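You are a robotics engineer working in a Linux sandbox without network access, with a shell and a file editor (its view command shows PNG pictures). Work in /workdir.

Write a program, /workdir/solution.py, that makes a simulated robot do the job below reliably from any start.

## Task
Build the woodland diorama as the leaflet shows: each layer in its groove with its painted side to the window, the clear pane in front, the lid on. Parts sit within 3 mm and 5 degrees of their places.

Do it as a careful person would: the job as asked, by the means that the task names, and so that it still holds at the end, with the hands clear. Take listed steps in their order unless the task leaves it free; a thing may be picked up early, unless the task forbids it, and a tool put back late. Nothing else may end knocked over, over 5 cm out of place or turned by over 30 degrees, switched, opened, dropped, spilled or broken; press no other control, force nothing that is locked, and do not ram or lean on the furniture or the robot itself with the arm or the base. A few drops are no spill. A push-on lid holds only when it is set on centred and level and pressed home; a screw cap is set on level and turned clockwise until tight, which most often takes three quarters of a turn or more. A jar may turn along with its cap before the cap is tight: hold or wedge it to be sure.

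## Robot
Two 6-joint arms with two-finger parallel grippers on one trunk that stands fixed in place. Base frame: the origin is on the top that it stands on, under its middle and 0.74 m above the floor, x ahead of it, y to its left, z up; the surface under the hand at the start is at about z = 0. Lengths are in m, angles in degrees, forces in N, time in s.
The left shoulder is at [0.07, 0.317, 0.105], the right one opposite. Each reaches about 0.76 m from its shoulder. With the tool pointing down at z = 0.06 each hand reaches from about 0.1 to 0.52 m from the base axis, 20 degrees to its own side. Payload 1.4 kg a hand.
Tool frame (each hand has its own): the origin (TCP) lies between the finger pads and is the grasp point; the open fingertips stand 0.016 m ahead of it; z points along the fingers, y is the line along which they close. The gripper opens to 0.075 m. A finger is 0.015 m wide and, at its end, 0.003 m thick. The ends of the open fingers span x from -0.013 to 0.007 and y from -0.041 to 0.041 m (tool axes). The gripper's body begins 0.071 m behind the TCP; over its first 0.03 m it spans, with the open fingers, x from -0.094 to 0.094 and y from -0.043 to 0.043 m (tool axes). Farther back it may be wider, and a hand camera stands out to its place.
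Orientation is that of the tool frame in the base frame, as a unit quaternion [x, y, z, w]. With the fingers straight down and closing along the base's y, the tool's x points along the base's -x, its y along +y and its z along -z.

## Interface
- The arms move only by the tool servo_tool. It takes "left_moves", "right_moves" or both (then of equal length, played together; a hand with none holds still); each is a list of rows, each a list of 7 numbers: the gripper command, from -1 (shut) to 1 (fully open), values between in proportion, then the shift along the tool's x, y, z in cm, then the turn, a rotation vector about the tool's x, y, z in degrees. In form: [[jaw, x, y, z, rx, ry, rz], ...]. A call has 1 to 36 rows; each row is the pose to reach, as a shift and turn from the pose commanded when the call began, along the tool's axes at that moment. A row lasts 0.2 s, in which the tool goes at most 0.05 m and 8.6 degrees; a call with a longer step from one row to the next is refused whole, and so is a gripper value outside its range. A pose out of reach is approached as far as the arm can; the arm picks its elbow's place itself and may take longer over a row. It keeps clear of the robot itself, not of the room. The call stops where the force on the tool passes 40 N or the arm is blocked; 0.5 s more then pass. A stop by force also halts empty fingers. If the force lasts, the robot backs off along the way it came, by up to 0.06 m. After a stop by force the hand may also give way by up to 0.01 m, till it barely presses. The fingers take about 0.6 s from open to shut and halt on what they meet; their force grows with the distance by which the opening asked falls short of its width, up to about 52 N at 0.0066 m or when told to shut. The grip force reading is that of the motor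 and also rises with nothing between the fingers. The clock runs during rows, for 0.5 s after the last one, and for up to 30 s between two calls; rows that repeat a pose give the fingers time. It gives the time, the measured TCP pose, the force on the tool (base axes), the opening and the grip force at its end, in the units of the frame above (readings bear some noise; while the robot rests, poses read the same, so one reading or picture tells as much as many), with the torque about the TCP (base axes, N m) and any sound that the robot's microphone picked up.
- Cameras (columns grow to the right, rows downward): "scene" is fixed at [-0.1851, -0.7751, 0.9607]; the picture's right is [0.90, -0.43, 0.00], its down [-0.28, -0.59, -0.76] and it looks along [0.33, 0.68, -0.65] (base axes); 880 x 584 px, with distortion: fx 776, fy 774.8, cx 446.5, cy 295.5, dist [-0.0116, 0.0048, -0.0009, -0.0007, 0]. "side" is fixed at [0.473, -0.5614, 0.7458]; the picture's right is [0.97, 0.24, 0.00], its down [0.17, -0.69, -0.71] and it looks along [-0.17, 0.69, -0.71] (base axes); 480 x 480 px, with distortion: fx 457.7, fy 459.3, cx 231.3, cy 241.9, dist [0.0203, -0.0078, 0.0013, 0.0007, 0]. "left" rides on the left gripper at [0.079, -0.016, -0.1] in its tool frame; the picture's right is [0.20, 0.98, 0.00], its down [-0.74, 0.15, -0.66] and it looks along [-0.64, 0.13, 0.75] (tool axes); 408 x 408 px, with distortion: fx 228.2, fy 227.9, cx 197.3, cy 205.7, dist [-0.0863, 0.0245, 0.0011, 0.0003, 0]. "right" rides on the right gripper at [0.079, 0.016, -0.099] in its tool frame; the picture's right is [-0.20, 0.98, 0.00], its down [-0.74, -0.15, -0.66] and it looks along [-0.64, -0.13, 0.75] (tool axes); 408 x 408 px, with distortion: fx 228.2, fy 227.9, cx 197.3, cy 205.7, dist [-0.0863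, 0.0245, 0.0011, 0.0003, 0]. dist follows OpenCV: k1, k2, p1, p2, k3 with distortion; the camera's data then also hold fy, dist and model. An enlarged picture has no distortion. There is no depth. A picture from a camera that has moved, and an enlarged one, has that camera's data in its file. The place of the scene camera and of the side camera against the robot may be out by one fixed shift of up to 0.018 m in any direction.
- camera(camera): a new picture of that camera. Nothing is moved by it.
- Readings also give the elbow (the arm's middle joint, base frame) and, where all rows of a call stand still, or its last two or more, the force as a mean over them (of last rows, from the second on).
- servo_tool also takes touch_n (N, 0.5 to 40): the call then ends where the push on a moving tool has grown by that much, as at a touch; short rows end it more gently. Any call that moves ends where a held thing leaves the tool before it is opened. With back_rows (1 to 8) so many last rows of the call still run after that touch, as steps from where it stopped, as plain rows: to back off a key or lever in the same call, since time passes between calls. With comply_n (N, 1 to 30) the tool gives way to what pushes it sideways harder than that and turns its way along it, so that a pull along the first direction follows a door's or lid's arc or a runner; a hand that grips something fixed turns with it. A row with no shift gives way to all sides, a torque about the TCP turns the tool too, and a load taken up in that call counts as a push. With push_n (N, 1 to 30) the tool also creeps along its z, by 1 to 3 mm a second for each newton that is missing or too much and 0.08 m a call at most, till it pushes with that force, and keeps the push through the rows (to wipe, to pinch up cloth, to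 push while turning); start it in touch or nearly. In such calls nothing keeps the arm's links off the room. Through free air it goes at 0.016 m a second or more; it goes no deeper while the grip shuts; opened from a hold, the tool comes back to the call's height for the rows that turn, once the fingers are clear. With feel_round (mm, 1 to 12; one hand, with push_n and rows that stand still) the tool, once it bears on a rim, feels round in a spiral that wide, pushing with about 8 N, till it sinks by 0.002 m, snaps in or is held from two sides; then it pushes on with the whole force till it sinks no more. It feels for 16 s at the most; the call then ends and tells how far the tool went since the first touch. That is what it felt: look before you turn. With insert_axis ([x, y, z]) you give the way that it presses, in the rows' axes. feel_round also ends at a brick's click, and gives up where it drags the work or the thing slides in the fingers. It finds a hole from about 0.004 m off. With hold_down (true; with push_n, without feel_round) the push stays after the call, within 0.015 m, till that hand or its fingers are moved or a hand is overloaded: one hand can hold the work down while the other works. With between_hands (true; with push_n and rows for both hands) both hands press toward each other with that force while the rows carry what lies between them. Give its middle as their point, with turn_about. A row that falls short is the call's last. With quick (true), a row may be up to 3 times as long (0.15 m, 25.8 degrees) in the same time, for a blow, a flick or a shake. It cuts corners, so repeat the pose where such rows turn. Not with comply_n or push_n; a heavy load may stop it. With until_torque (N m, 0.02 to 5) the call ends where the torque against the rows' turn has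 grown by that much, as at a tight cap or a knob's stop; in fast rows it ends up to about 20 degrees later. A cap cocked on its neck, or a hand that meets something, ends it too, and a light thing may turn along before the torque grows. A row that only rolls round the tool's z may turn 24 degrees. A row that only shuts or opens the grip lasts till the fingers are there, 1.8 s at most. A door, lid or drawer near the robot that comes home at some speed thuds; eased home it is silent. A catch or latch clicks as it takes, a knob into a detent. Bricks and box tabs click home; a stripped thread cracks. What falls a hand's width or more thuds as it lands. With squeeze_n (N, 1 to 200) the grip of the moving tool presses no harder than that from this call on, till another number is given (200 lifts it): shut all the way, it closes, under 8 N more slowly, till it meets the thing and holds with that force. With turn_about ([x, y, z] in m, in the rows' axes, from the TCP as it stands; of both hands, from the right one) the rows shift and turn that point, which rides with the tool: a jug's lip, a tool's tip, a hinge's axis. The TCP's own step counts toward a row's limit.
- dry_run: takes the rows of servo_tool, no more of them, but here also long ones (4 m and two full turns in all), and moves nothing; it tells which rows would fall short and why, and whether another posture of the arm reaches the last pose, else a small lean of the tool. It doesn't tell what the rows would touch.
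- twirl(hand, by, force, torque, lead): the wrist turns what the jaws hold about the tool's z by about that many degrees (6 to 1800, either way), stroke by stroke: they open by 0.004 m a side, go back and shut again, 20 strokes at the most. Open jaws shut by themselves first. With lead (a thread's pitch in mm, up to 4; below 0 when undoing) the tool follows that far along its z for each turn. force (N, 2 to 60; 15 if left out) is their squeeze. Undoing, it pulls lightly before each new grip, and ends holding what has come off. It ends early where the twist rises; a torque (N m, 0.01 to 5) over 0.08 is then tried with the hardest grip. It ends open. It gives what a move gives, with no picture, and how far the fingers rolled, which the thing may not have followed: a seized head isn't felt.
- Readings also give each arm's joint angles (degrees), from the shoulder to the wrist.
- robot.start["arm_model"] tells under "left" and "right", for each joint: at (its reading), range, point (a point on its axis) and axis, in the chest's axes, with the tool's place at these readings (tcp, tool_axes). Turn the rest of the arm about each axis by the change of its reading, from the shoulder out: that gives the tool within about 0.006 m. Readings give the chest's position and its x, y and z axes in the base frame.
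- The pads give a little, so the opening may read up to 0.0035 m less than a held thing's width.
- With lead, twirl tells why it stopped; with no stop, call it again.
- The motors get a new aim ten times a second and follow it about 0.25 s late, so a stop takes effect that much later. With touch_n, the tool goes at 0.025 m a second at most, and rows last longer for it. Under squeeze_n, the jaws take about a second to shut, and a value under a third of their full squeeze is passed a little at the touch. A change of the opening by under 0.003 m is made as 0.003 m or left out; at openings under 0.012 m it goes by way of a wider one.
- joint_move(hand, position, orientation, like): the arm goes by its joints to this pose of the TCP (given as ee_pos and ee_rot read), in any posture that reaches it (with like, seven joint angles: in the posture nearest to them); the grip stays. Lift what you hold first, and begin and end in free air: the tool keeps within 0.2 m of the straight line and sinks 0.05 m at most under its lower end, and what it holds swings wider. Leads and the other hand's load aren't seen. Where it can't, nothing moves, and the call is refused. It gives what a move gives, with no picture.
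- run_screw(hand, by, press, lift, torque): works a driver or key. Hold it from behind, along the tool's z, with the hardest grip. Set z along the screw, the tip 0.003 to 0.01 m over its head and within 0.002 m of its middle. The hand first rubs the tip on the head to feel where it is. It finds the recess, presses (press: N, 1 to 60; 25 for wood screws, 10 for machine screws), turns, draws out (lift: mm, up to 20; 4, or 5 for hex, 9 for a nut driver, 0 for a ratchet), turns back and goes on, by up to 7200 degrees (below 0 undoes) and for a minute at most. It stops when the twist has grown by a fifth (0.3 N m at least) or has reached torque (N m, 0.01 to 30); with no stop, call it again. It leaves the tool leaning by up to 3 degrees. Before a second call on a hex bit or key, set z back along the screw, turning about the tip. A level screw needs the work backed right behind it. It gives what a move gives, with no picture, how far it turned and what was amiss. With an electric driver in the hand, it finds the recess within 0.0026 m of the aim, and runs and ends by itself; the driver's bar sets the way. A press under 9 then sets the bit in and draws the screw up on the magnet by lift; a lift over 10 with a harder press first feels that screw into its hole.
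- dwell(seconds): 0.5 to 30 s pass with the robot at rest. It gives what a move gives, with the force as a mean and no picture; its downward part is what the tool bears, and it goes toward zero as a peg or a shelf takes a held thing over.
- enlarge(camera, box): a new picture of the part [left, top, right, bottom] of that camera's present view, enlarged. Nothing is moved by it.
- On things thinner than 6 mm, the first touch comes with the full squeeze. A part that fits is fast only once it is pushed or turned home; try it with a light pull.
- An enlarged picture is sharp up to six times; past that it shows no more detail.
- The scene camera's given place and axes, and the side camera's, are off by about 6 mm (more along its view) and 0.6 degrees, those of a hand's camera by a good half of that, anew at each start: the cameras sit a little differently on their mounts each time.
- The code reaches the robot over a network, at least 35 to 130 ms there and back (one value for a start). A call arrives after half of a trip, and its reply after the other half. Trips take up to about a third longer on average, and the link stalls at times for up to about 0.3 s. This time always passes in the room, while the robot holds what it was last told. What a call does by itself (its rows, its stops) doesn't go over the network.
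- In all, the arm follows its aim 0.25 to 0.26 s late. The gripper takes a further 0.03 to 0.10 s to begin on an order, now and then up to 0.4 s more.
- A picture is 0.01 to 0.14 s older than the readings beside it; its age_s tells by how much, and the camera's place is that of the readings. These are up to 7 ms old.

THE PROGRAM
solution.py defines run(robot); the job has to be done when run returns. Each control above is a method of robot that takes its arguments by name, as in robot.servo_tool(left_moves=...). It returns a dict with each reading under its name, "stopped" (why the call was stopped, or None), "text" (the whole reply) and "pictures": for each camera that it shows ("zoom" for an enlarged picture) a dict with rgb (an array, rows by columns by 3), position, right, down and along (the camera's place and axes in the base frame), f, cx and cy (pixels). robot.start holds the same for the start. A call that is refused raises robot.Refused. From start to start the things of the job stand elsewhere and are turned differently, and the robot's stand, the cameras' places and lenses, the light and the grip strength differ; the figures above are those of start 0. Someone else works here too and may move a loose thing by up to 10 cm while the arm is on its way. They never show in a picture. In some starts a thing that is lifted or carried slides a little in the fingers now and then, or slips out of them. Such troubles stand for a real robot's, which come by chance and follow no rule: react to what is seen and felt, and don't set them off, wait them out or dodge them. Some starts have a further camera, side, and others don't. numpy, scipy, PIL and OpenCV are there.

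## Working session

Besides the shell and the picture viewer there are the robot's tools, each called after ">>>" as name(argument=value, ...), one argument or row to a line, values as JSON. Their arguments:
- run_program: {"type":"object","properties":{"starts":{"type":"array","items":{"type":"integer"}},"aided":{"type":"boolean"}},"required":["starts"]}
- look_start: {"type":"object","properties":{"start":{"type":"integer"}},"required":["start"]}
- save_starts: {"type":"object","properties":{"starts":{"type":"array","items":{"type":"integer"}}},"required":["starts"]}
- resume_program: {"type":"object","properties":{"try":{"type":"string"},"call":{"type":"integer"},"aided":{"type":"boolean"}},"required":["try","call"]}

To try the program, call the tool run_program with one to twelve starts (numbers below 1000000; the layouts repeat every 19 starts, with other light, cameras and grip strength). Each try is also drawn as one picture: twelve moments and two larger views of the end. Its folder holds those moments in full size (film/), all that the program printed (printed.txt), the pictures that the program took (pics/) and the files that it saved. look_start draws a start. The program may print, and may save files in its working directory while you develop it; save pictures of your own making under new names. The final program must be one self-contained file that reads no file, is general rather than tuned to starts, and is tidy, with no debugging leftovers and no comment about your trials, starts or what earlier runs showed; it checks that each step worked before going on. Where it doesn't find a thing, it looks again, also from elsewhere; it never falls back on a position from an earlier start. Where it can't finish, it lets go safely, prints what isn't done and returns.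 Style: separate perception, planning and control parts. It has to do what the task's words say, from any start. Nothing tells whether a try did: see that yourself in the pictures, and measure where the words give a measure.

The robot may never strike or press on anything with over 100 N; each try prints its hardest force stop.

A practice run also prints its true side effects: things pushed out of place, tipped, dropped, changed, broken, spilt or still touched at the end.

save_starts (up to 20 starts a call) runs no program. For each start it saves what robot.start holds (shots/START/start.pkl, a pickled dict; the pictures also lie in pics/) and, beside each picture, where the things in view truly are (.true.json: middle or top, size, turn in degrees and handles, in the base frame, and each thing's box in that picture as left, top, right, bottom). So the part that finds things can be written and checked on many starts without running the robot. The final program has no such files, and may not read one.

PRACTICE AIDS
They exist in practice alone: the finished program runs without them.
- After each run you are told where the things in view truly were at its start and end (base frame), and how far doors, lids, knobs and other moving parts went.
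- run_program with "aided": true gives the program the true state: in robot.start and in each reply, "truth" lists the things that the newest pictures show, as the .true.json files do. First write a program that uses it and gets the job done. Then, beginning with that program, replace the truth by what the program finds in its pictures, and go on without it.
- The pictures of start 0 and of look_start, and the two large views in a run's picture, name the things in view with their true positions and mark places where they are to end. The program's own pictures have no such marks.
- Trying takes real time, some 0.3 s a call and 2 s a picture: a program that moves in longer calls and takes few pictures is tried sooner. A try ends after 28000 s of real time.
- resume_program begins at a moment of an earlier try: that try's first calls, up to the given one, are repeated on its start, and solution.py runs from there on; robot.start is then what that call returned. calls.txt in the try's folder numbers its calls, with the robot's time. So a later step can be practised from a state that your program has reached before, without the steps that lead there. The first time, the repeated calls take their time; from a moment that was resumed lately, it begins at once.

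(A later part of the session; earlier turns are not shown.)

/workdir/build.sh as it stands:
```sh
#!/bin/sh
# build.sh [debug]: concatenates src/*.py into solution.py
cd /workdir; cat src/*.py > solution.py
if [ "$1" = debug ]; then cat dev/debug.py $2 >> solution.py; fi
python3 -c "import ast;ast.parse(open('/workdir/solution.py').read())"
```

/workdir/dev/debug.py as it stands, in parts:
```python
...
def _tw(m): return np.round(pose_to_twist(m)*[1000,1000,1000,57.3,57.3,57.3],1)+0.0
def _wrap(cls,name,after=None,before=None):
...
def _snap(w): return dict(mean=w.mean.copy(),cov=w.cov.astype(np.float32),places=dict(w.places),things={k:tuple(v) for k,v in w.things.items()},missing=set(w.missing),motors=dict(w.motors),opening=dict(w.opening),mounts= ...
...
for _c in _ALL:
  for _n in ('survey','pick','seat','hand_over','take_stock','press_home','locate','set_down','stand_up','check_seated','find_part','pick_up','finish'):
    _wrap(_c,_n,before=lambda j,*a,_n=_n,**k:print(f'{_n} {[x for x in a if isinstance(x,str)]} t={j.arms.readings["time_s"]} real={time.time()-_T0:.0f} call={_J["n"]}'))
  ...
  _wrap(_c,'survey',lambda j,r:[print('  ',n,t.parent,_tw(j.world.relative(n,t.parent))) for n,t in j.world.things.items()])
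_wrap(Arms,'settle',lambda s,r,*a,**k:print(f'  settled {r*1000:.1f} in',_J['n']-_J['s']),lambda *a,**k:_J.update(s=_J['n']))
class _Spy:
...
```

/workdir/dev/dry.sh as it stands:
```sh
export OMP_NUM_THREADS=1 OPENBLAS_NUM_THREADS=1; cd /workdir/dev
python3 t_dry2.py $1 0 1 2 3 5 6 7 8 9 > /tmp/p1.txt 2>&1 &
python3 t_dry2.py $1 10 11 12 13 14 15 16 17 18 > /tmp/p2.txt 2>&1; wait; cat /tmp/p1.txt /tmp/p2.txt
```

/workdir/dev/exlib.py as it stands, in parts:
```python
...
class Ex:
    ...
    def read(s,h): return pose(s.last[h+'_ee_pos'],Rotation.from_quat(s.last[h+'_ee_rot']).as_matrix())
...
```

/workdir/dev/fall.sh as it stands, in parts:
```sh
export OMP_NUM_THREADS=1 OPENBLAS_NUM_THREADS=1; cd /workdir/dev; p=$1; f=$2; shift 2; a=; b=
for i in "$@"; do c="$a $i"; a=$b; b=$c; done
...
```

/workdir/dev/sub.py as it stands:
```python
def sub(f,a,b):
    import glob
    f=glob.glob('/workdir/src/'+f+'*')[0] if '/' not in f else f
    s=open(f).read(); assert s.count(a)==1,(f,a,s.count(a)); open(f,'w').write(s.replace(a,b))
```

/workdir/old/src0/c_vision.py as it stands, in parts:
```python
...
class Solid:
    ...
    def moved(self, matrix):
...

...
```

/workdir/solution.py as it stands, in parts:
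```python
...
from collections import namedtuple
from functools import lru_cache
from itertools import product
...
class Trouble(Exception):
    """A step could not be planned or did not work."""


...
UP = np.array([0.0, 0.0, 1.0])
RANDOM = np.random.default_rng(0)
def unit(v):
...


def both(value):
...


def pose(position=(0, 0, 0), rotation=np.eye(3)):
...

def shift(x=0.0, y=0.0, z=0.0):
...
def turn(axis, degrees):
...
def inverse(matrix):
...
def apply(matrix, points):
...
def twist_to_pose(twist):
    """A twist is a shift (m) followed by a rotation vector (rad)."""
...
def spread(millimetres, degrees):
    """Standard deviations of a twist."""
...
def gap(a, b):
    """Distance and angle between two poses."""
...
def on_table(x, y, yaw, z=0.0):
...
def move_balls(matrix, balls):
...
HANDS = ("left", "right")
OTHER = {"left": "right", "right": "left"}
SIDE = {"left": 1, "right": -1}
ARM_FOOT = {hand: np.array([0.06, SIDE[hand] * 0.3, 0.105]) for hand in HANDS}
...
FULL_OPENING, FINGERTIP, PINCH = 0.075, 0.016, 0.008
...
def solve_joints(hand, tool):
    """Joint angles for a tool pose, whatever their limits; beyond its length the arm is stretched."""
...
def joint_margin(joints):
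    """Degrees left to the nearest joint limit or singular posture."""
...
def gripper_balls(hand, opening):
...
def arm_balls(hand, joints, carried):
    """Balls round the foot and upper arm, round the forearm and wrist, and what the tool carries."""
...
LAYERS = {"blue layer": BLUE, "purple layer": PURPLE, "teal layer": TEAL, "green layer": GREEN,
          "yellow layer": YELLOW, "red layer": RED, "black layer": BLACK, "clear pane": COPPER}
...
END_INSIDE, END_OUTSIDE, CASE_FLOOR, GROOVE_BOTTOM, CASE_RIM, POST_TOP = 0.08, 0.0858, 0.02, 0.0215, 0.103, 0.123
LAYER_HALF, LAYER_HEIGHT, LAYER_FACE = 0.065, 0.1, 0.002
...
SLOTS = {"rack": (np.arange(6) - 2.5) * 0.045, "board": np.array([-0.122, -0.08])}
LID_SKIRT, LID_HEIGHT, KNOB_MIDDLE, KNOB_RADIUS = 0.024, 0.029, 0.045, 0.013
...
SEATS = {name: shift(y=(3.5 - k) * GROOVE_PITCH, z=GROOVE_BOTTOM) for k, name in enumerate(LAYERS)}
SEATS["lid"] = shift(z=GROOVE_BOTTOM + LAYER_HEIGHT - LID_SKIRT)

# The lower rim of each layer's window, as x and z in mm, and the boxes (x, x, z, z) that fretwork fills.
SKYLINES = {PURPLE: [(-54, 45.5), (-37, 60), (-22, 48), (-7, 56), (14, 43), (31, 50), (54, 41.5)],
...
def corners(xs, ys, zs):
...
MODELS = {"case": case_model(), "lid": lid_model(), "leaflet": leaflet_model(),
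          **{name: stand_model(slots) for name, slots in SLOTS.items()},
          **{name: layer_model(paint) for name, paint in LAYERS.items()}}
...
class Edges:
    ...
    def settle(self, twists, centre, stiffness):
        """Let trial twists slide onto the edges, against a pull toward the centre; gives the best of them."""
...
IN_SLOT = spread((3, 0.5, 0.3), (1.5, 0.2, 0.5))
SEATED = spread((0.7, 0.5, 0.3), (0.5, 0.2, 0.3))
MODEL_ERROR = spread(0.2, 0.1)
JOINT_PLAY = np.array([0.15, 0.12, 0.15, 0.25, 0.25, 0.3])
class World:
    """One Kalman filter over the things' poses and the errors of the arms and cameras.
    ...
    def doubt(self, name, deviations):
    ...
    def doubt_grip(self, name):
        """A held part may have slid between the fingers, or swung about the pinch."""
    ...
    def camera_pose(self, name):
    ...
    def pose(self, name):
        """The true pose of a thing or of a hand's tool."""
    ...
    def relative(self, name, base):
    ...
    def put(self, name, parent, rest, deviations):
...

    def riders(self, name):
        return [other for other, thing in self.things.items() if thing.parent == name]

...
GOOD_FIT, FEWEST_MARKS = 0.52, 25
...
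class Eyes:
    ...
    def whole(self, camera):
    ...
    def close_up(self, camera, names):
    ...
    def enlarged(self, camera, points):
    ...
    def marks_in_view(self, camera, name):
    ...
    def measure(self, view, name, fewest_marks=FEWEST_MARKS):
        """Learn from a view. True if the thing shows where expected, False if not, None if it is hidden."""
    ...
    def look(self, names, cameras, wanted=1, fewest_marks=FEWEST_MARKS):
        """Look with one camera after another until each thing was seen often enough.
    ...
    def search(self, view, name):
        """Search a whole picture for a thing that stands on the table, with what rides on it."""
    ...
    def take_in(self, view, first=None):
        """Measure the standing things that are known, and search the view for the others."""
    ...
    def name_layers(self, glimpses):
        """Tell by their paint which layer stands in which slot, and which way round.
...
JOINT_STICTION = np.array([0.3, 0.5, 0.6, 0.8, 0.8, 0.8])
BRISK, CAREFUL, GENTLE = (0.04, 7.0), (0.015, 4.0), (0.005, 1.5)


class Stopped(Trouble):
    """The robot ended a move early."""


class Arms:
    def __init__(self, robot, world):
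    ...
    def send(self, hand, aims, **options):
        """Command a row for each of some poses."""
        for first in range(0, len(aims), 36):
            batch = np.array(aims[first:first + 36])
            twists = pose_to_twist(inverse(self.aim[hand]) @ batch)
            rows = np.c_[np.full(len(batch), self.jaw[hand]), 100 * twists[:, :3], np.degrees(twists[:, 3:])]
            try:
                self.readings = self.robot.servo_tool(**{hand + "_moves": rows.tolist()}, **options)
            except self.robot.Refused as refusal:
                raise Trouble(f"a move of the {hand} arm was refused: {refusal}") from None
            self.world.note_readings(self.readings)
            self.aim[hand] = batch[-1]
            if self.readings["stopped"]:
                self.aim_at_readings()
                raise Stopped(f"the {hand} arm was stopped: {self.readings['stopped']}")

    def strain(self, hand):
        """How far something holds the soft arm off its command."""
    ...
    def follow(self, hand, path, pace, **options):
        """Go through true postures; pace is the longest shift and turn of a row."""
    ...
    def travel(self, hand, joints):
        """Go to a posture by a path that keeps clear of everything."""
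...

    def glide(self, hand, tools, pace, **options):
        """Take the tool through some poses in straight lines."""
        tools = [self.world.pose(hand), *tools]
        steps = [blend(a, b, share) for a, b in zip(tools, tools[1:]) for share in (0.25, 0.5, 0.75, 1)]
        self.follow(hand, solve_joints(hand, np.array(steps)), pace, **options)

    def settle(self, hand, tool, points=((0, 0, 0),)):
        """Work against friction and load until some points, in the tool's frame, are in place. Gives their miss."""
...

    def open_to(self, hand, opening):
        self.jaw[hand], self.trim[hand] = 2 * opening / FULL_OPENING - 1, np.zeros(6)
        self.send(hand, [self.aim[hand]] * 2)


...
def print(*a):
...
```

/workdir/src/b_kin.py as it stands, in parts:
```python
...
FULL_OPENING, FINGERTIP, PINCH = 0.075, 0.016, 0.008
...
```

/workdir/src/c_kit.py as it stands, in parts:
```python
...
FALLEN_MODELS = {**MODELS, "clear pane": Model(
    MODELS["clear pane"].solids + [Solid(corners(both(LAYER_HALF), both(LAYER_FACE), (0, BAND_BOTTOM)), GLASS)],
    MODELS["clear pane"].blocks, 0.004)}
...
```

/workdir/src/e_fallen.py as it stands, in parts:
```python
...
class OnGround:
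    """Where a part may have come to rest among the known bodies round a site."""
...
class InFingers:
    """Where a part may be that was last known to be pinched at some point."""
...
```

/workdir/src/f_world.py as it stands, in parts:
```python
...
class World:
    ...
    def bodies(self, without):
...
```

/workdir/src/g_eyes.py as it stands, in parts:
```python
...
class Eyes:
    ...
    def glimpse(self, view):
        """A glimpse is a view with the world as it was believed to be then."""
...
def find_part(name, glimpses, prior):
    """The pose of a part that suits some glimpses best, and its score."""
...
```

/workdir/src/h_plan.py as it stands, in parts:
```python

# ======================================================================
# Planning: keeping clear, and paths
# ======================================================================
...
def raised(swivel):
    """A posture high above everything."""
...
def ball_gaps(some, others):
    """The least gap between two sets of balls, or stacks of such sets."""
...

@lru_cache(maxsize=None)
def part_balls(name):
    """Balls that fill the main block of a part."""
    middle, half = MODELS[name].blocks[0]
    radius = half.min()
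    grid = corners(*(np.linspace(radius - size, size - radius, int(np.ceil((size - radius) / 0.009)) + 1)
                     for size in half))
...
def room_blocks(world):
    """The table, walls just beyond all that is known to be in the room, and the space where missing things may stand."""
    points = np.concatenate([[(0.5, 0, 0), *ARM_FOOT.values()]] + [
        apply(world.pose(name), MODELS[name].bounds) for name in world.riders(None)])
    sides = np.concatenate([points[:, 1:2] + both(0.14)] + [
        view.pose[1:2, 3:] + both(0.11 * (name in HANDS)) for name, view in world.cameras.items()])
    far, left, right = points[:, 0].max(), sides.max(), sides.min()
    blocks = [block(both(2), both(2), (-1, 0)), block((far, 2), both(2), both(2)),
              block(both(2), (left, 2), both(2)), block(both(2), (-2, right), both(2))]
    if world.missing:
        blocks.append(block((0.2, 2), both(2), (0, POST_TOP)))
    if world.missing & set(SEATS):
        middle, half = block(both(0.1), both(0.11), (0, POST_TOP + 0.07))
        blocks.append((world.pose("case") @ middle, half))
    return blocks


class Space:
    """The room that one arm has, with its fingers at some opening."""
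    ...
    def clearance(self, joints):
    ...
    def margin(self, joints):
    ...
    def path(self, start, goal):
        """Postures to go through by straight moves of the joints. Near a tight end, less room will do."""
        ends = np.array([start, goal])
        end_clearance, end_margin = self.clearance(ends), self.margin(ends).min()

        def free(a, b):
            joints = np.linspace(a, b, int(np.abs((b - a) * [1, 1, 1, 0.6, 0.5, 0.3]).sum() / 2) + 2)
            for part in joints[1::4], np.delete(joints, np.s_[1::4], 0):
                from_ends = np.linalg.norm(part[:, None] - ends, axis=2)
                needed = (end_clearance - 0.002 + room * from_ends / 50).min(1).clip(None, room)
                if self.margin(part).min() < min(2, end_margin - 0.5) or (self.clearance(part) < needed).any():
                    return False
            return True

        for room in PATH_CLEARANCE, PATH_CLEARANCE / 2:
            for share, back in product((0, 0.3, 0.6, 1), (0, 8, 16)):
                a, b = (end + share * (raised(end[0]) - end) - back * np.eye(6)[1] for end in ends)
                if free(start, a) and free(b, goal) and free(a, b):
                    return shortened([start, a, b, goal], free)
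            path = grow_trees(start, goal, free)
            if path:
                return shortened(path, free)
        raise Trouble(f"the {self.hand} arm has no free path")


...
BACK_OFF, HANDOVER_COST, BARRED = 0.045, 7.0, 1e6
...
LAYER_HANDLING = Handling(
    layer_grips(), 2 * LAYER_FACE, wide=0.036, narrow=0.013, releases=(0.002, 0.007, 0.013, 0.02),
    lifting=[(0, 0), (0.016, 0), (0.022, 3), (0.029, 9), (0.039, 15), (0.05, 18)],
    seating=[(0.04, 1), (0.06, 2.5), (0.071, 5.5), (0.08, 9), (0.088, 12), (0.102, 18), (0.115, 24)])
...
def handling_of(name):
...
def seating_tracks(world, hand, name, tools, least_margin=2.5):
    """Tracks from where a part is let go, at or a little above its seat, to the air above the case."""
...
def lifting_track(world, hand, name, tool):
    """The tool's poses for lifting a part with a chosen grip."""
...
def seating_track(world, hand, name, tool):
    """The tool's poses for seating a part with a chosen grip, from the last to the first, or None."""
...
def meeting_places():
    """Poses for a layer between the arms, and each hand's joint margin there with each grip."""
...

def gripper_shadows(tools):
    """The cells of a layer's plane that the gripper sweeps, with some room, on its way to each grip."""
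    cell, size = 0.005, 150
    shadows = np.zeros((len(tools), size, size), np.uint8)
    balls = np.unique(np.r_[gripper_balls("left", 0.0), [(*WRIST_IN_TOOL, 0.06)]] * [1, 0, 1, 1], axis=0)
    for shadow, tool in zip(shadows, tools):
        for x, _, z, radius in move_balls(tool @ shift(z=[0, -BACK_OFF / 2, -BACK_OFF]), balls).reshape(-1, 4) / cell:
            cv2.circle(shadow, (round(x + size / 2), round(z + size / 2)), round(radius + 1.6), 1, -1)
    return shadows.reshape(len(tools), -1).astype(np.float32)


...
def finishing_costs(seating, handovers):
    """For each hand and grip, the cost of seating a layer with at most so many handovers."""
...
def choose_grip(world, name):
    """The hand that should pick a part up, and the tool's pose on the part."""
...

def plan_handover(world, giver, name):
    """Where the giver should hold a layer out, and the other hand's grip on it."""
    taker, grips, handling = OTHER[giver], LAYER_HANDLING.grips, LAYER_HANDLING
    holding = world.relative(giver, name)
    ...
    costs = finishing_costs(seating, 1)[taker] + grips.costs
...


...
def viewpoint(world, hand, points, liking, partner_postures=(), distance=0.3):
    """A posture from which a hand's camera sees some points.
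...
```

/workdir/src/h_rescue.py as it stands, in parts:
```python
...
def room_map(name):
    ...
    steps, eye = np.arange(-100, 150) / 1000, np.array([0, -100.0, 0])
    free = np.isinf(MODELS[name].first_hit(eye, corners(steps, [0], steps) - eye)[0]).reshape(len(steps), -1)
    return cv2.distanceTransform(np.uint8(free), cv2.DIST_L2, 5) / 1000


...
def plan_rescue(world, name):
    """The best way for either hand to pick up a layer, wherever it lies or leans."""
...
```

```bash
cd /workdir && cp -r src old/src_ctx4 && cat > src/j_scout.py <<'EOF'


# ======================================================================
# Control: taking the cameras to where they can see things
# ======================================================================

NUDGED, ROUGHLY = spread((2, 2, 0), (0, 0, 1)), spread(2, 2)
FAINTEST_FIND = 0.03


def hands_by_nearness(point):
    return HANDS if point[1] > 0 else HANDS[::-1]


class Scout:
    def __init__(self, world, eyes, arms):
        self.world, self.eyes, self.arms = world, eyes, arms

    def cameras(self, first):
        return [first, OTHER[first], *self.eyes.fixed]

    def survey(self):
        """Find everything. Seeing it from several postures also tells how the arms are bent."""
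        world, eyes, arms = self.world, self.eyes, self.arms
        for camera in eyes.fixed:
            eyes.take_in(world.cameras[camera])
        for hand in HANDS:
            above = solve_joints(hand, shift(z=0.025) @ world.pose(hand))
            arms.follow(hand, [above, raised(above[0])], BRISK)
        for camera in eyes.fixed:
            eyes.take_in(eyes.whole(camera))
        for y, hand in product((0.2, 0.45, 0.0), HANDS):
            if world.missing or "leaflet" not in world.things:
                patch = corners((0.2, 0.45), SIDE[hand] * y + np.array(both(0.1)), (0, 0.1))
                arms.travel(hand, viewpoint(world, hand, patch, lambda ways: 2 * ways[:, 2]))
                eyes.take_in(eyes.whole(hand))
        if world.missing:
            raise Trouble("not found: " + ", ".join(world.missing))
        glimpses = []
        for hand in HANDS:
            for name in sorted(["case", *SLOTS], key=lambda name: -SIDE[hand] * world.pose(name)[1, 3])[:2]:
                self.point_camera(hand, name)
                view = eyes.whole(hand)
                eyes.take_in(view, name)
                glimpses.append(eyes.glimpse(view))
        for camera, name in product(eyes.fixed, SLOTS):
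            if eyes.marks_in_view(camera, name) > 4 * FEWEST_MARKS:
                view = eyes.close_up(camera, [name] + world.riders(name))
                if eyes.measure(view, name):
                    glimpses.append(eyes.glimpse(view))
        eyes.name_layers(glimpses)

    def point_camera(self, hand, name, slant=0.8):
        world = self.world
        wanted = unit(UP - slant * world.pose(name)[:3, 1])
        points = np.concatenate([world.outline(part) for part in [name] + world.riders(name)])
        with suppress(NoWay):
            self.arms.travel(hand, viewpoint(world, hand, points, lambda ways: 3 * ways @ wanted))

    def post_watcher(self, hand, name, tool, postures=()):
        """Put the other hand out of the way, where its camera will see the part go into the case."""
        world = self.world
        entry = world.pose("case") @ SEATS[name] @ shift(z=handling_of(name).seating[-3][0])
        points = np.r_[apply(entry, MODELS[name].bounds), world.outline("case")[1::2]]
        track, front = seating_track(world, hand, name, tool), -entry[:3, 1]
        postures = [*postures, *(() if track is None else solve_joints(hand, track[[-1, 0, -3]]))]
        self.arms.travel(OTHER[hand], viewpoint(world, OTHER[hand], points,
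                                                lambda ways: 3 * (ways @ front).clip(None, 0.65), postures))

    def confirm(self, names, first_camera, wanted=1):
        for name, seen in zip(names, self.eyes.look(names, self.cameras(first_camera), wanted)):
            if not seen:
                raise Trouble(f"the {name} is not where it was expected")

    def watch(self, name, first_camera, beside=(), wanted=2):
        """Measure a held part, which may have slid in the fingers, and the things beside it."""
        self.world.doubt_grip(name)
        self.confirm([*beside, name], first_camera, wanted)

    def views_of(self, name):
        """Pictures from the cameras as they stand, then from elsewhere."""
        world, eyes, hands = self.world, self.eyes, hands_by_nearness(self.world.middle(name))
        yield from map(eyes.whole, [*eyes.fixed, *hands])
        for slant, hand in product((0.8, 0.1), hands):
            if world.riders(hand):
                self.arms.park(hand)
            else:
                self.point_camera(hand, name, slant)
            yield from map(eyes.whole, [hand, *eyes.fixed])

    def locate(self, name):
        """Make sure where the case or a stand is, and search for it if it was moved."""
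        self.world.doubt(name, NUDGED)
        cameras = self.cameras(hands_by_nearness(self.world.middle(name))[0])
        if not self.eyes.look([name], cameras, fewest_marks=5 * FEWEST_MARKS)[0]:
            self.world.missing.add(name)
            if not any(self.eyes.search(view, name) for view in self.views_of(name)):
                raise Trouble(f"the {name} is not to be found")
        self.world.missing.discard(name)

    def find_in_fingers(self, name, hand):
        """Show a held part to the other hand's camera, and find out how it hangs."""
        world, eyes, arms, other = self.world, self.eyes, self.arms, OTHER[hand]
        arms.park(other)
        arms.travel(hand, showing_posture(world, hand, name))
        glimpses, face = [], world.pose(name)[:3, 1]
        for slant in 0.9, 0.6:
            with suppress(NoWay):
                arms.travel(other, viewpoint(world, other, world.outline(name),
                                             lambda ways: -6 * np.abs(np.abs(ways @ face) - slant)))
            glimpses += [eyes.glimpse(eyes.enlarged(camera, world.middle(name) + corners(*[both(0.08)] * 3)))
                         for camera in self.cameras(other)[:1 if glimpses else None]]
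        found = find_part(name, glimpses, InFingers(world.pose(name), apply(world.pose(hand), PINCH * UP)))[0]
        world.put(name, hand, inverse(world.pose(hand)) @ found, ROUGHLY)
        self.confirm([name], other, 3)

    def look_round(self, site, reach, earlier):
        """Glimpses of a place from directions that differ from each other and from those of earlier glimpses."""
        world, eyes, glimpses = self.world, self.eyes, []
        patch = np.r_[site + corners(*[(-reach, 0, reach)] * 2, [0]), site + corners(both(0.05), both(0.05), [0.07])]
        near, far = hands_by_nearness(site)
        for step, hand in enumerate([near, far if abs(site[1]) < 0.3 else near]):
            used = unit([seen.camera_pose(view.camera)[:3, 3] - site for view, seen in earlier + glimpses
                         if view.camera in HANDS] + [-UP])
            with suppress(NoWay):
                self.arms.travel(hand, viewpoint(
                    world, hand, patch, lambda ways: 6 * ways[:, 2].clip(None, 0.8) - 8 * (ways @ used.T).max(1).clip(0.7),
                    distance=0.17 + 1.5 * reach))
            for camera in [hand, *eyes.fixed][:None if step else 1]:
                view = eyes.enlarged(camera, site + 1.3 * (patch - site))
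                eyes.take_in(view)
                glimpses.append(eyes.glimpse(view))
        return glimpses

    def search_site(self, name, site):
        """Look at a site from afar, then closely at whatever seems to be the part. Gives its pose, or None."""
        glimpses, aim = self.look_round(site, 0.18, []), np.full(3, np.inf)
        for _ in range(4):
            found, score = find_part(name, glimpses, OnGround(FALLEN_MODELS[name], self.world.bodies(name), site))
            middle = apply(found, FALLEN_MODELS[name].middle)
            if np.linalg.norm(middle - aim) < 0.04:
                return found if score > FAINTEST_FIND else None
            glimpses, aim = glimpses[:4] + glimpses[4:][-4:] + self.look_round(middle, 0.08, glimpses), middle
        return None

    def find_fallen(self, name):
        """Search for a part round the place where it was last, then over the rest of the table."""
        world, site = self.world, self.world.middle(name) * (1, 1, 0)
        for hand in hands_by_nearness(site):
            self.arms.park(hand)
            self.arms.open_to(hand, 0.0)
        others = sorted(corners((0.1, 0.35), (-0.45, -0.15, 0.15, 0.45), [0]), key=lambda other: np.linalg.norm(other - site))
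        with world.lacking(name):
            finds = (self.search_site(name, place) for place in [site, *others])
            found = next((find for find in finds if find is not None), None)
        if found is None:
            raise Hopeless(f"the {name} has fallen out of sight")
        if name in EITHER_WAY_ROUND and found[:3, 0] @ world.pose("case")[:3, 0] < 0:
            found = found @ turn("z", 180)
        world.put(name, None, found, ROUGHLY)
        self.confirm([name], hands_by_nearness(world.middle(name))[0], 2)
EOF
git mv 2>/dev/null; rm src/j_job.py; cat > src/k_hands.py <<'EOF'


# ======================================================================
# Control: handling the parts
# ======================================================================

MOST_STRAIN, LIGHT_SQUEEZE = 0.011, 15


class Hands:
    def __init__(self, world, scout, arms):
        self.world, self.scout, self.arms = world, scout, arms

    def close_on(self, hand, name):
        """Shut the fingers on a part, and make sure that it is between them."""
        world = self.world
        before = world.relative(name, hand)
        self.arms.open_to(hand, 0.0)
        if self.arms.empty(hand) or not -0.003 < handling_of(name).width - self.arms.width(hand) < 0.0037:
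            raise Trouble(f"the fingers missed the {name}")
        if name == "lid":
            knob = apply(before, (0, 0, KNOB_MIDDLE))
            world.put(name, hand, shift(y=-knob[1]) @ before, spread(2, 3))
        else:
            normal = before[:3, 1]
            flat = twist_to_pose(np.r_[0, 0, 0, np.cross(normal, (0, np.sign(normal[1]), 0))]) @ before
            world.put(name, hand, shift(y=-flat[1, 3]) @ flat, spread((2, 0.3, 2), (0.3, 1, 0.4)))

    def back_off(self, hand, name):
        """Let go and withdraw. A finger that reaches through a layer's window has little room."""
        arms, wide = self.arms, handling_of(name).wide
        arms.open_to(hand, arms.width(hand) + 0.016 if 0.007 < arms.width(hand) < 0.033 else wide)
        arms.glide(hand, [self.world.pose(hand) @ shift(z=-BACK_OFF)], CAREFUL)

    def pick(self, name):
        """Take a part that stands upright. If that fails, the part is left there and the hand withdraws."""
        world, scout, arms, handling = self.world, self.scout, self.arms, handling_of(name)
        hand, tool = choose_grip(world, name)
        stand, free = world.things[name], len(handling.lifting) - 1
        group = [stand.parent, name] if stand.parent else [name]
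        track = lifting_track(world, hand, name, tool)
        scout.post_watcher(hand, name, tool, solve_joints(hand, track[[0, -1]]))
        arms.open_to(hand, handling.wide)
        arms.travel(hand, solve_joints(hand, track[free]))
        world.doubt(group[0], NUDGED)
        scout.confirm(group, hand)
        track = lifting_track(world, hand, name, tool)
        try:
            arms.glide(hand, track[free::-1], CAREFUL)
            scout.confirm(group, hand)
            track = lifting_track(world, hand, name, tool)
            arms.settle(hand, track[0])
            self.close_on(hand, name)
            arms.glide(hand, track[1:4], GENTLE)
            if arms.strain(hand) > MOST_STRAIN:
                arms.glide(hand, track[2::-1], GENTLE)
                raise Trouble(f"the {name} sticks in its stand")
        except Trouble:
            arms.open_to(hand, handling.wide)
            if world.holder(name):
                world.put(name, *stand, IN_SLOT)
            arms.glide(hand, track[3:free + 1], CAREFUL)
            raise
        arms.glide(hand, track[4:], CAREFUL)

    def pick_up(self, name):
        """Take a fallen layer in whatever way the fingers can get at it."""
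        world, scout, arms = self.world, self.scout, self.arms
        rescue = plan_rescue(world, name)
        hand, way = rescue.hand, world.pose(name) @ rescue.way
        arms.travel(OTHER[hand], viewpoint(world, OTHER[hand], world.outline(name), lambda ways: ways[:, 2],
                                           solve_joints(hand, way[[0, -1]])))
        arms.open_to(hand, rescue.opening)
        arms.travel(hand, solve_joints(hand, way[0]))
        world.doubt(name, NUDGED)
        scout.confirm([name], hand, 2)
        try:
            arms.glide(hand, world.pose(name) @ rescue.way[:2], CAREFUL)
            scout.confirm([name], hand, 2)
            way = world.pose(name) @ rescue.way
            arms.settle(hand, way[1])
            arms.glide(hand, shift(z=-rescue.press) @ way[2:], GENTLE)
            arms.open_to(hand, 0.0, LIGHT_SQUEEZE)
            if arms.empty(hand):
                raise Trouble(f"the fingers missed the {name}")
        except Trouble:
            arms.open_to(hand, rescue.opening)
            arms.glide(hand, way[2::-1], CAREFUL)
            raise
        world.put(name, hand, inverse(rescue.held), 3 * ROUGHLY)
        arms.glide(hand, [pose(rescue.lift) @ way[-1]], GENTLE)
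        if arms.empty(hand):
            raise Trouble(f"the {name} did not come along")
        scout.find_in_fingers(name, hand)

    def hand_over(self, name):
        """Pass a layer to the other hand, in the air between the arms."""
        world, scout, arms, giver = self.world, self.scout, self.arms, self.world.holder(name)
        taker = OTHER[giver]
        place, tool = plan_handover(world, giver, name)
        arms.open_to(taker, LAYER_HANDLING.wide)
        arms.park(taker)
        arms.travel(giver, solve_joints(giver, place @ world.relative(giver, name)))
        arms.travel(taker, solve_joints(taker, place @ tool @ shift(z=-BACK_OFF)))
        scout.watch(name, giver, wanted=3)
        try:
            arms.glide(taker, world.pose(name) @ tool @ shift(z=[-BACK_OFF, 0]), CAREFUL)
            scout.watch(name, giver)
            arms.settle(taker, world.pose(name) @ tool)
            self.close_on(taker, name)
        finally:
            self.back_off(OTHER[world.holder(name)], name)
        arms.park(giver)

    def way_in(self, hand, name):
        track = seating_track(self.world, hand, name, self.world.relative(hand, name))
        if track is None:
            raise NoWay(f"this grip does not take the {name} to its place")
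        return track

    def seat(self, name):
        """Lower a held part into its place under the cameras, and let go."""
        world, scout, arms, handling = self.world, self.scout, self.arms, handling_of(name)
        hand = world.holder(name)
        scout.post_watcher(hand, name, world.relative(hand, name))
        arms.travel(hand, solve_joints(hand, self.way_in(hand, name)[-1]))
        scout.post_watcher(hand, name, world.relative(hand, name))
        world.doubt("case", NUDGED)
        scout.watch(name, OTHER[hand], ["case"])
        track = self.way_in(hand, name)
        arms.glide(hand, track[:-4:-1], GENTLE)
        try:
            scout.watch(name, OTHER[hand], ["case"])
            track = self.way_in(hand, name)
            arms.settle(hand, track[-3], apply(world.relative(name, hand), MODELS[name].feet))
            arms.glide(hand, track[-4:-6:-1], GENTLE)
            scout.watch(name, OTHER[hand], ["case"])
            if (np.abs(world.off_seat(name)) > (0.004, 0.003, handling.seating[-4][0] - 0.003)).any():
                raise Trouble(f"the {name} caught on the rim")
            track = self.way_in(hand, name)
        except Trouble:
            arms.glide(hand, track[-3:], CAREFUL)
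            raise
        arms.glide(hand, track[-6::-1], GENTLE)
        arms.open_to(hand, handling.narrow)
        world.put(name, "case", SEATS[name], LET_GO)
        arms.glide(hand, track[1:3], CAREFUL)

    def set_down(self, name):
        """Lay a held part on a free bit of the table."""
        world, arms, hand = self.world, self.arms, self.world.holder(name)
        tool = resting_place(world, hand, name) @ world.relative(hand, name)
        arms.park(OTHER[hand])
        arms.travel(hand, solve_joints(hand, shift(z=BACK_OFF) @ tool))
        arms.glide(hand, [tool], GENTLE)
        world.put(name, None, world.pose(name), ROUGHLY)
        self.back_off(hand, name)
EOF
cat > src/l_job.py <<'EOF'


# ======================================================================
# Control: the job, step by step
# ======================================================================

ATTEMPTS, MOST_REGRIPS = 12, 4


class Job:
    def __init__(self, robot):
        self.world = World(robot.start)
        self.eyes, self.arms = Eyes(robot, self.world), Arms(robot, self.world)
        self.scout = Scout(self.world, self.eyes, self.arms)
        self.hands = Hands(self.world, self.scout, self.arms)
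        self.done = []

    def check_seated(self, name):
        watcher = max(HANDS, key=lambda hand: self.eyes.marks_in_view(hand, name))
        self.scout.confirm(["case", name], watcher, 2)
        if self.world.off_seat(name)[:, 2].max() > 0.0028:
            raise Trouble(f"the {name} is not home")
        self.world.put(name, "case", SEATS[name], SEATED)

    def take_stock(self, name):
        """After some trouble, find out anew where things are."""
        world, scout, hand = self.world, self.scout, self.world.holder(name)
        if hand and self.arms.empty(hand):
            world.put(name, None, shift(z=-0.03) @ world.pose(name), ROUGHLY)
        parent = world.things[name].parent
        if parent in HANDS:
            scout.locate("case")
            world.doubt_grip(name)
            if not self.eyes.look([name], scout.cameras(hand), 2)[0]:
                scout.find_in_fingers(name, hand)
            return
        if parent in SLOTS:
            scout.locate(parent)
            scout.locate("case")
            near = hands_by_nearness(world.middle(name))[0]
            scout.point_camera(near, name, 0.5)
            if self.eyes.look([parent, name], scout.cameras(near))[1]:
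                return
        scout.find_fallen(name)
        if np.abs(world.off_seat(name)).max() < 0.004 and gap(world.relative(name, "case"), SEATS[name])[1] < 4:
            world.put(name, "case", SEATS[name], LET_GO)

    def install(self, name):
        """Take a part from wherever it is now to its seat."""
        world, hands = self.world, self.hands
        for _ in range(MOST_REGRIPS + 2):
            parent = world.things[name].parent
            if parent == "case":
                return self.check_seated(name)
            if parent not in HANDS:
                step = hands.pick if parent or name == "lid" else hands.pick_up
            elif seating_track(world, parent, name, world.relative(parent, name)) is None:
                step = hands.set_down if name == "lid" else hands.hand_over
            else:
                step = hands.seat
            step(name)
        raise Trouble(f"no grip has taken the {name} to its place")

    def build(self):
        self.scout.survey()
        for name in SEATS:
            for attempt in range(ATTEMPTS):
                try:
                    if attempt:
                        self.take_stock(name)
                    self.install(name)
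                    self.done.append(name)
                    break
                except Trouble as trouble:
                    print(f"Setback: {trouble}.")
            else:
                raise Hopeless(f"the {name} could not be put in place")

    def finish(self):
        """Lay down whatever is still held, and take the hands clear."""
        for name in filter(self.world.holder, list(self.world.things)):
            with suppress(Trouble):
                self.hands.set_down(name)
        for hand in HANDS:
            with suppress(Trouble):
                self.arms.park(hand)


def run(robot):
    job = Job(robot)
    try:
        job.build()
    except (Trouble, Hopeless) as reason:
        print(f"Gave up: {reason}. Not in place: " + ", ".join(name for name in SEATS if name not in job.done) + ".")
    job.finish()
EOF
cat > /tmp/e.py <<'EOF'
import sys; sys.path.insert(0,'/workdir/dev')
from sub import sub
sub('a_','from functools','from contextlib import contextmanager, suppress\nfrom functools')
sub('a_','''    """A step could not be planned or did not work."""
''','''    """A step did not work."""


class NoWay(Trouble):
    """A step could not be planned."""


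class Hopeless(Exception):
    """Trying again would not help."""
''')
sub('c_','''SEATS["lid"] = shift(z=GROOVE_BOTTOM + LAYER_HEIGHT - LID_SKIRT)
''','''SEATS["lid"] = shift(z=GROOVE_BOTTOM + LAYER_HEIGHT - LID_SKIRT)
EITHER_WAY_ROUND = ("clear pane", "lid")
''')
sub('f_','''SEATED = spread((0.7, 0.5, 0.3), (0.5, 0.2, 0.3))
''','''LET_GO = spread((0.7, 0.5, 5), (0.5, 1, 0.3))
SEATED = spread((0.7, 0.5, 0.3), (0.5, 0.2, 0.3))
''')
sub('f_','''    def riders(self, name):
''','''    @contextmanager
    def lacking(self, name):
        """For a while, a thing may be anywhere."""
        thing = self.things.pop(name)
        self.missing.add(name)
        try:
            yield
        finally:
            self.things[name] = thing
            self.missing.discard(name)

    def outline(self, name):
        return apply(self.pose(name), FALLEN_MODELS.get(name, MODELS[name]).bounds)

    def middle(self, name):
        return self.outline(name).mean(0)

    def off_seat(self, name):
        """How far a part's lower corners are from their places, in the case's axes."""
        return apply(self.relative(name, "case"), MODELS[name].feet) - apply(SEATS[name], MODELS[name].feet)

    def holder(self, name):
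        parent = self.things[name].parent
        return parent if parent in HANDS else None

    def riders(self, name):
''')
import re
for f in ('h_plan','h_rescue'):
    p=f'/workdir/src/{f}.py'; s=open(p).read().replace('raise Trouble(','raise NoWay('); open(p,'w').write(s)
sub('h_r','np.isinf(MODELS[name]','np.isinf(FALLEN_MODELS[name]')
sub('i_','''class Stopped(Trouble):
    """The robot ended a move early."""


''','')
sub('i_','raise Stopped(','raise Trouble(')
sub('i_','''    def open_to(self, hand, opening):
        self.jaw[hand], self.trim[hand] = 2 * opening / FULL_OPENING - 1, np.zeros(6)
        self.send(hand, [self.aim[hand]] * 2)
''','''    def open_to(self, hand, opening, squeeze=FULL_SQUEEZE):
        self.jaw[hand], self.trim[hand] = 2 * opening / FULL_OPENING - 1, np.zeros(6)
        self.send(hand, [self.aim[hand]] * 2, squeeze_n=squeeze)

    def width(self, hand):
        return self.readings[hand + "_width"]

    def empty(self, hand):
        return self.jaw[hand] > -1 or self.width(hand) < 0.0015
''')
sub('i_','''(0.015, 4.0), (0.005, 1.5)
''','''(0.015, 4.0), (0.005, 1.5)
FULL_SQUEEZE = 200
''')
sub('i_','''    def glide(self''','''    def park(self, hand):
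        self.travel(hand, raised(SIDE[hand] * 10))

    def glide(self''')
s=open('/workdir/src/h_plan.py').read()
a=s.index('def plan_handover'); b=s.index('# ======================================================================\n# Planning: where a hand')
s=s[:a]+'''def random_places(count):
    """Poses for a layer between the arms, any way up."""
    middles = RANDOM.uniform((0.2, -0.15, 0.2), (0.45, 0.15, 0.42), (count, 3))
    return pose(middles, Rotation.random(count, RANDOM).as_matrix()) @ shift(z=-LAYER_HEIGHT / 2)


def plan_handover(world, giver, name):
    """Where the giver should hold a layer out, and the other hand's grip on it."""
    taker, grips, wide = OTHER[giver], LAYER_HANDLING.grips, LAYER_HANDLING.wide
    holding, in_and_out = world.relative(giver, name), shift(z=[0, -BACK_OFF])
    giver_space = Space(world, giver, wide, [taker])
    room = ball_gaps(move_balls(grips.tools, gripper_balls(taker, wide)), move_balls(holding, giver_space.gripper))
    seating = {hand: seating_tracks(world, hand, name, grips.tools)[0] for hand in HANDS}
    costs = finishing_costs(seating, 2)[taker] + grips.costs + 300 * (0.025 - room).clip(0) + BARRED * (room < 0.01)
    places = np.r_[meeting_places()[0], random_places(20000)]
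    giving = solve_joints(giver, places @ holding)
    places, giving = places[joint_margin(giving) > 8], giving[joint_margin(giving) > 8]
    for index in np.argsort(costs)[:(costs < BARRED).sum()]:
        ease = np.minimum(joint_margin(solve_joints(taker, places @ grips.tools[index])), joint_margin(giving))
        merits = np.where(ease > 8, ease.clip(None, 20) + 10 * places[:, 2, 2], -BARRED)
        for place in np.argsort(-merits)[:min(12, (ease > 8).sum())]:
            taking = solve_joints(taker, places[place] @ grips.tools[index] @ in_and_out)
            leaving = solve_joints(giver, places[place] @ holding @ in_and_out)
            partner = np.concatenate(arm_balls(giver, giving[place], giver_space.gripper))
            if (min(joint_margin(taking).min(), joint_margin(leaving).min()) > 6
                    and giver_space.clearance(leaving).min() > 0.03
                    and Space(world, taker, wide, [name], partner).clearance(taking).min() > 0.01):
                return places[place], grips.tools[index]
    raise NoWay(f"the {name} cannot be passed to the other hand")


def first_reachable(space, tools, least_clearance):
    """The index of the first of some rows of tool poses that an arm can go through."""
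    joints = solve_joints(space.hand, tools)
    for index in np.nonzero(space.margin(joints).min(1) > 6)[0]:
        if space.clearance(joints[index]).min() > least_clearance:
            return index
    raise NoWay(f"the {space.hand} hand has no room for what it holds")


def resting_place(world, hand, name, count=30000):
    """A pose just above a free bit of the table in which a held part lies as low as the grip allows."""
    x, y, yaw, spin, tip = RANDOM.uniform((0.1, -0.5, 0, 0, -40), (0.45, 0.5, 360, 360, 90), (count, 5)).T
    flat = turn("x", RANDOM.choice(both(90), count) * (name in LAYERS))
    places = on_table(x, y, yaw) @ turn("x", tip.clip(0)) @ turn("z", spin) @ flat @ inverse(MODELS[name].blocks[0][0])
    heights = apply(places, FALLEN_MODELS[name].bounds)[..., 2]
    places = (shift(z=0.005 - heights.min(1)) @ places)[np.argsort(np.ptp(heights, axis=1))]
    tools = places @ world.relative(hand, name)
    ways = np.stack([shift(z=BACK_OFF) @ tools, tools, tools @ shift(z=-BACK_OFF)], 1)
    return places[first_reachable(Space(world, hand, handling_of(name).wide, [OTHER[hand]]), ways, 0.004)]


def showing_posture(world, hand, name):
    """A posture in which a hand holds a part out, with a face toward the other arm."""
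    places = random_places(5000)
    toward = unit(ARM_FOOT[OTHER[hand]] + (0.15, 0, 0.4) - places[:, :3, 3])
    merits = np.abs((places[:, :3, 1] * toward).sum(1)) + SIDE[hand] * places[:, 1, 3] + places[:, 2, 2] * (name == "lid") * 3
    tools = places[np.argsort(-merits), None] @ world.relative(hand, name)
    return solve_joints(hand, tools[first_reachable(Space(world, hand, world.opening[hand]), tools, 0.04), 0])


'''+s[b:]
s=s.replace('''def gripper_shadows(tools):
    """The cells''','''@lru_cache(maxsize=None)
def grip_shadows():
    """The cells''').replace('''    cell, size = 0.005, 150
''','''    cell, size, tools = 0.005, 150, LAYER_HANDLING.grips.tools
''').replace('''@lru_cache(maxsize=None)
def grip_shadows():
    return gripper_shadows(LAYER_HANDLING.grips.tools)


''','')
open('/workdir/src/h_plan.py','w').write(s)
EOF
python3 /tmp/e.py && ./build.sh debug && cat dev/t_dry2.py && cat dev/common.py | head -40; python3 -m pyflakes solution.py 2>&1 | head -3
```

```text
from t_dry import *
op=Space.path
def path(s,a,b):
    t=time.time()
    try:
        r=op(s,a,b)
        if time.time()-t>1.5: print('slow',s.hand,a.round(),b.round(),len(r),time.time()-t)
        return r
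    except Trouble:
        print(s.hand,a.round(),b.round(),'other',s.world.joints(OTHER[s.hand]).round(),s.clearance(np.array([a,b])),s.margin(np.array([a,b])),time.time()-t)
        for q in np.linspace(a,b,8):
            carried=np.concatenate([s.gripper,s.load]); u,f,t=arm_balls(s.hand,q,carried); m=np.concatenate([u[len(FOOT_BALLS)+1:],f,t])
            print(q.round(),tool_pose(s.hand,q)[:3,3].round(2),[round(float(x),3) for x in (s.block_gaps(m),ball_gaps(m,POLE_BALLS),ball_gaps(m,s.balls),ball_gaps(t,u),s.clearance(q))])
        raise
Space.path=path
for s in map(int,sys.argv[2:]): dry(s,int(sys.argv[1]),s+100*int(sys.argv[1]))
import sys,glob,json,pickle,os
def load_src(g,upto=None):
    for f in sorted(glob.glob('/workdir/src/*.py')):
        exec(compile(open(f).read(),f,'exec'),g)
        if upto and os.path.basename(f).startswith(upto): break
load_src(globals())
np.set_printoptions(precision=4,suppress=True,linewidth=170)
def truth(s):
    T={}
    for f in glob.glob(f'/workdir/shots/{s%19}/pics/*.true.json'):
        for t in json.load(open(f))['things']: T[t['name']]=t
    return T
def tpose(t): return on_table(t['centre'][0],t['centre'][1],t['yaw'])
def start(s): return pickle.load(open(f'/workdir/shots/{s}/start.pkl','rb'))
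def loadlog(run): return pickle.load(open(glob.glob(f'/workdir/runs/{run}*/log.pkl')[0],'rb'))
def sheet(ims,cols,out='/workdir/v/a.png',size=None,labels=None):
    ims=[np.ascontiguousarray(i) for i in ims]
    if size: ims=[cv2.resize(i,(int(i.shape[1]*size/i.shape[0]),size),interpolation=cv2.INTER_AREA if i.shape[0]>size else cv2.INTER_CUBIC) for i in ims]
    h=max(i.shape[0] for i in ims); w=max(i.shape[1] for i in ims); rows=-(-len(ims)//cols)
    S=np.zeros((rows*h,cols*w,3),np.uint8)
    for k,i in enumerate(ims):
        i=i.copy(); cv2.putText(i,str(labels[k] if labels else k),(4,16),0,0.55,(255,0,255),2)
        S[k//cols*h:k//cols*h+i.shape[0],k%cols*w:k%cols*w+i.shape[1]]=i
    cv2.imwrite(out,S[:,:,::-1])
def overlay(view,items,k=2):
    im=cv2.resize((255*(view.rgb/255.)**.8).astype(np.uint8),None,fx=k,fy=k,interpolation=cv2.INTER_CUBIC)
    for px,al,w in items:
        for p,a,c in zip(px,al,w):
            p=(p+.5)*k-.5
            if np.abs(p).max()>1e4: continue
            cv2.line(im,tuple(((p-2*a)*16).astype(int).tolist()),tuple(((p+2*a)*16).astype(int).tolist()),(0,255,0) if c>.5 else (255,0,0),1,cv2.LINE_AA,4)
    return im
def restore(L,snap):
    w=World(L['start']); w.mean=snap['mean'].copy(); w.cov=snap['cov'].astype(float); w.places=dict(snap['places']); w.things={k:Thing(*v) for k,v in snap['things'].items()}
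    w.motors=dict(snap['motors']); w.opening=dict(snap['opening']); w.missing=set(snap.get('missing',())); return w
def logview(d):
    p=d['pose']; return View(d['camera'],dict(rgb=cv2.imdecode(d['jpg'],1),right=p[:3,0],down=p[:3,1],along=p[:3,2],position=p[:3,3],f=d['focal'][0],fy=d['focal'][1],cx=d['centre'][0],cy=d['centre'][1],dist=d['dist']),d['cast'])
def drawfit(w,view,name,P,k=1):
    e=Edges(w.sight(view,name),P,np.diag(MODEL_ERROR**2))
    if e.count<8: return overlay(view,[],k)
python3.13: No module named pyflakes
```

```bash
cd /workdir && cat dev/t_dry.py; grep -n "def " dev/t_plan.py; grep -n "missing" src/*.py
```

```text
# dry run of the whole job on the true layout with an ideal robot and no vision: checks the planning
from t_plan import *
import common, traceback
G=vars(common)
class FakeRobot:
    class Refused(Exception): pass
    def __init__(s,st): s.start=st; s.r={k:v for k,v in st.items() if k!='pictures'}; s.r['stopped']=None; s.p={h:read_pose(st,h) for h in HANDS}; s.rows=0; s.thick=0
    def servo_tool(s,**k):
        for h in HANDS:
            if h+'_moves' in k:
                rows=np.array(k[h+'_moves']); s.rows+=len(rows)+3
                P=np.array([np.eye(4)]+[twist_to_pose(np.r_[r[1:4]/100,np.radians(r[4:])]) for r in rows]); d,a=gap(P[:-1],P[1:])
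                assert d.max()<.05 and a.max()<8.6,(d.max(),a.max())
                s.p[h]=s.p[h]@P[-1]; s.r[h+'_ee_pos']=s.p[h][:3,3]; s.r[h+'_ee_rot']=Rotation.from_matrix(s.p[h][:3,:3]).as_quat()
                s.r[h+'_width']=max((rows[-1,0]+1)/2*.075,s.thick*(rows[-1,0]<-.99))
        return dict(s.r)
def dry(s,jiggle=0,seed=0):
    R=FakeRobot(start(s)); j=Job(R); w=true_world(s); vars(j.world).update(vars(w)); w=j.world; w.missing=set()
    rg=np.random.default_rng(seed)
    if jiggle:
        for h in HANDS: w.mean[w.places[h,'offset']]=rg.normal(size=6)*[1,1,1.2,2,2,2]; w.mean[w.places[h,'sag']]=[0,.05,.1,.5,.2,0]
    j.eyes.look=lambda names,*a,**k:[True]*len(names)
    for h in HANDS: j.arms.follow(h,[raised(w.joints(h)[0])],BRISK)
    o=f'{s:2d}'; t0=time.time(); ho=j.hand_over; n=[0]
    def count(name): n[0]+=1; ho(name)
    j.hand_over=count
    for name in SEATS:
        R.thick=handling_of(name).width-.001; r0=R.rows; n[0]=0
        try: j.install(name); o+=f' {R.rows-r0}'+'H'*n[0]
        except Trouble as e:
            o+=f' [{name}: {e} @{[f.name for f in traceback.extract_tb(e.__traceback__)][2:5]}]'; w.put(name,'case',SEATS[name],np.zeros(6))
    print(o,f'{time.time()-t0:.0f}s',flush=True)
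if __name__=='__main__':
    for s in map(int,sys.argv[2:]): dry(s,int(sys.argv[1]),s+100*int(sys.argv[1]))
3:def true_world(s):
14:def desc(t):
src/f_world.py:25:        self.things, self.missing, self.motors, self.opening = {}, {"case", *SLOTS}, {}, {}
src/f_world.py:112:        self.missing.add(name)
src/f_world.py:117:            self.missing.discard(name)
src/g_eyes.py:94:            trial.missing.discard(name)
src/h_plan.py:33:    """The table, walls just beyond all that is known to be in the room, and the space where missing things may stand."""
src/h_plan.py:41:    if world.missing:
src/h_plan.py:43:    if world.missing & set(SEATS):
src/j_scout.py:33:            if world.missing or "leaflet" not in world.things:
src/j_scout.py:37:        if world.missing:
src/j_scout.py:38:            raise Trouble("not found: " + ", ".join(world.missing))
src/j_scout.py:96:            self.world.missing.add(name)
src/j_scout.py:99:        self.world.missing.discard(name)
```

```bash
cd /workdir && ls src && cat > /tmp/e.py <<'EOF'
import sys; sys.path.insert(0,'/workdir/dev')
from sub import sub
sub('h_p','''    points = np.concatenate([[(0.5, 0, 0), *ARM_FOOT.values()]] + [
        apply(world.pose(name), MODELS[name].bounds) for name in world.riders(None)])
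    sides = np.concatenate([points[:, 1:2] + both(0.14)] + [
        view.pose[1:2, 3:] + both(0.11 * (name in HANDS)) for name, view in world.cameras.items()])
    far, left, right = points[:, 0].max(), sides.max(), sides.min()
''','''    sides = np.concatenate([world.outline(name)[:, 1:2] + both(0.02 if name in SEATS else 0.14) for name in world.riders(None)]
                           + [foot[None, 1:2] + both(0.14) for foot in ARM_FOOT.values()]
                           + [view.pose[1:2, 3:] + both(0.11 * (name in HANDS)) for name, view in world.cameras.items()])
    far, left, right = max([0.5] + [world.outline(name)[:, 0].max() for name in world.riders(None)]), sides.max(), sides.min()
''')
sub('/workdir/dev/t_dry.py','ho=j.hand_over','ho=j.hands.hand_over')
sub('/workdir/dev/t_dry.py','j.hand_over=count','j.hands.hand_over=count')
sub('/workdir/dev/debug.py',"'find_part','pick_up'","'find_fallen','find_in_fingers','search_site','pick_up'")
sub('/workdir/dev/debug.py',"_wrap(Arms,'settle'",'''_fp=find_part; _FINDS=[]
def _vd(view): return dict(camera=view.camera,cast=view.cast,jpg=cv2.imencode('.png',view.rgb)[1],pose=view.pose,focal=view.focal,centre=view.centre,dist=view.dist)
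def find_part(name,G,prior):
    r=_fp(name,G,prior); print(f'  FIND#{len(_FINDS)}',name,type(prior).__name__,len(G),f'score {r[1]:.2f} middle',apply(r[0],FALLEN_MODELS[name].middle)*1000,'y',r[0][:3,1].round(2).tolist(),'z',r[0][:3,2].round(2).tolist(),*([_tw(inverse(prior.last)@r[0])] if hasattr(prior,'last') else []))
    _FINDS.append(dict(name=name,found=r,site=prior.site,last=getattr(prior,'last',None),glimpses=[(_vd(v),_snap(x)) for v,x in G])); pickle.dump(_FINDS,open('finds.pkl','wb')); return r
_pr=plan_rescue
def plan_rescue(w,n,*a):
    r=_pr(w,n,*a); print('  RESCUE',f'{r.cost:.1f} {r.hand} open{r.opening} tip{np.round(apply(r.held,(0,0,FINGERTIP))*1000).astype(int)} pitch{gap(r.way[-1],r.held)[1]:.0f} p{r.press*1000:.0f} lift{np.round(r.lift*100).astype(int)}'); return r
_wrap(Arms,'settle\'''')
EOF
python3 /tmp/e.py && ./build.sh debug && time sh dev/dry.sh 1
```

```text
a_geometry.py
b_kin.py
c_kit.py
d_view.py
e_edges.py
e_fallen.py
f_world.py
g_eyes.py
h_plan.py
h_rescue.py
i_arms.py
j_scout.py
k_hands.py
l_job.py
 0 178 213 168 180 197 173 238 162 150 15s
slow right [ -27.   -5.   99.   76.   63. -108.] [ 99. -47. 127.  57. -23.  54.] 5 2.7222588062286377
 1 185 210 219 171 230 174 194 224 154 17s
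 2 222 197 175 198 193 175 205 334H 177 13s
 3 200 166 194 180 157 150 152 178 160 14s
 5 174 208 206 198 171 177 164 326H 166 13s
 6 177 188 179 179 191 166 207 160 134 14s
 7 162 202 184 193 157 152 321H 356H 160 12s
 8 213 317H 159 296H 204 190 201 175 133 15s
 9 163 206 200 157 167 159 207 168 167 11s
10 177 188 165 173 206 200 262 166 135 17s
11 172 216 207 194 163 155 181 328H 192 15s
12 200 207 182 201 194 177 214 211 186 13s
slow left [ 10. -10.  60.  81. -10.  88.] [-88. -45. 139.  48.  42. -85.] 7 2.8247342109680176
13 317H 275 172 313H 306H 307H 317H 173 152 16s
14 186 163 181 158 159 152 152 183 160 13s
15 185 210 187 162 216 179 198 180 163 13s
16 178 227 170 319H 180 165 218 179 153 14s
17 193 245 169 173 198 192 153 332H 179 15s
slow left [-97.  16.  74.  58.  48.  -4.] [-79.  60.  48. -11.  -1.   0.] 5 6.025462865829468
18 177 211 234 181 194 159 164 305H 153 19s
real	2m17.949s
user	4m2.805s
sys	0m3.058s
```

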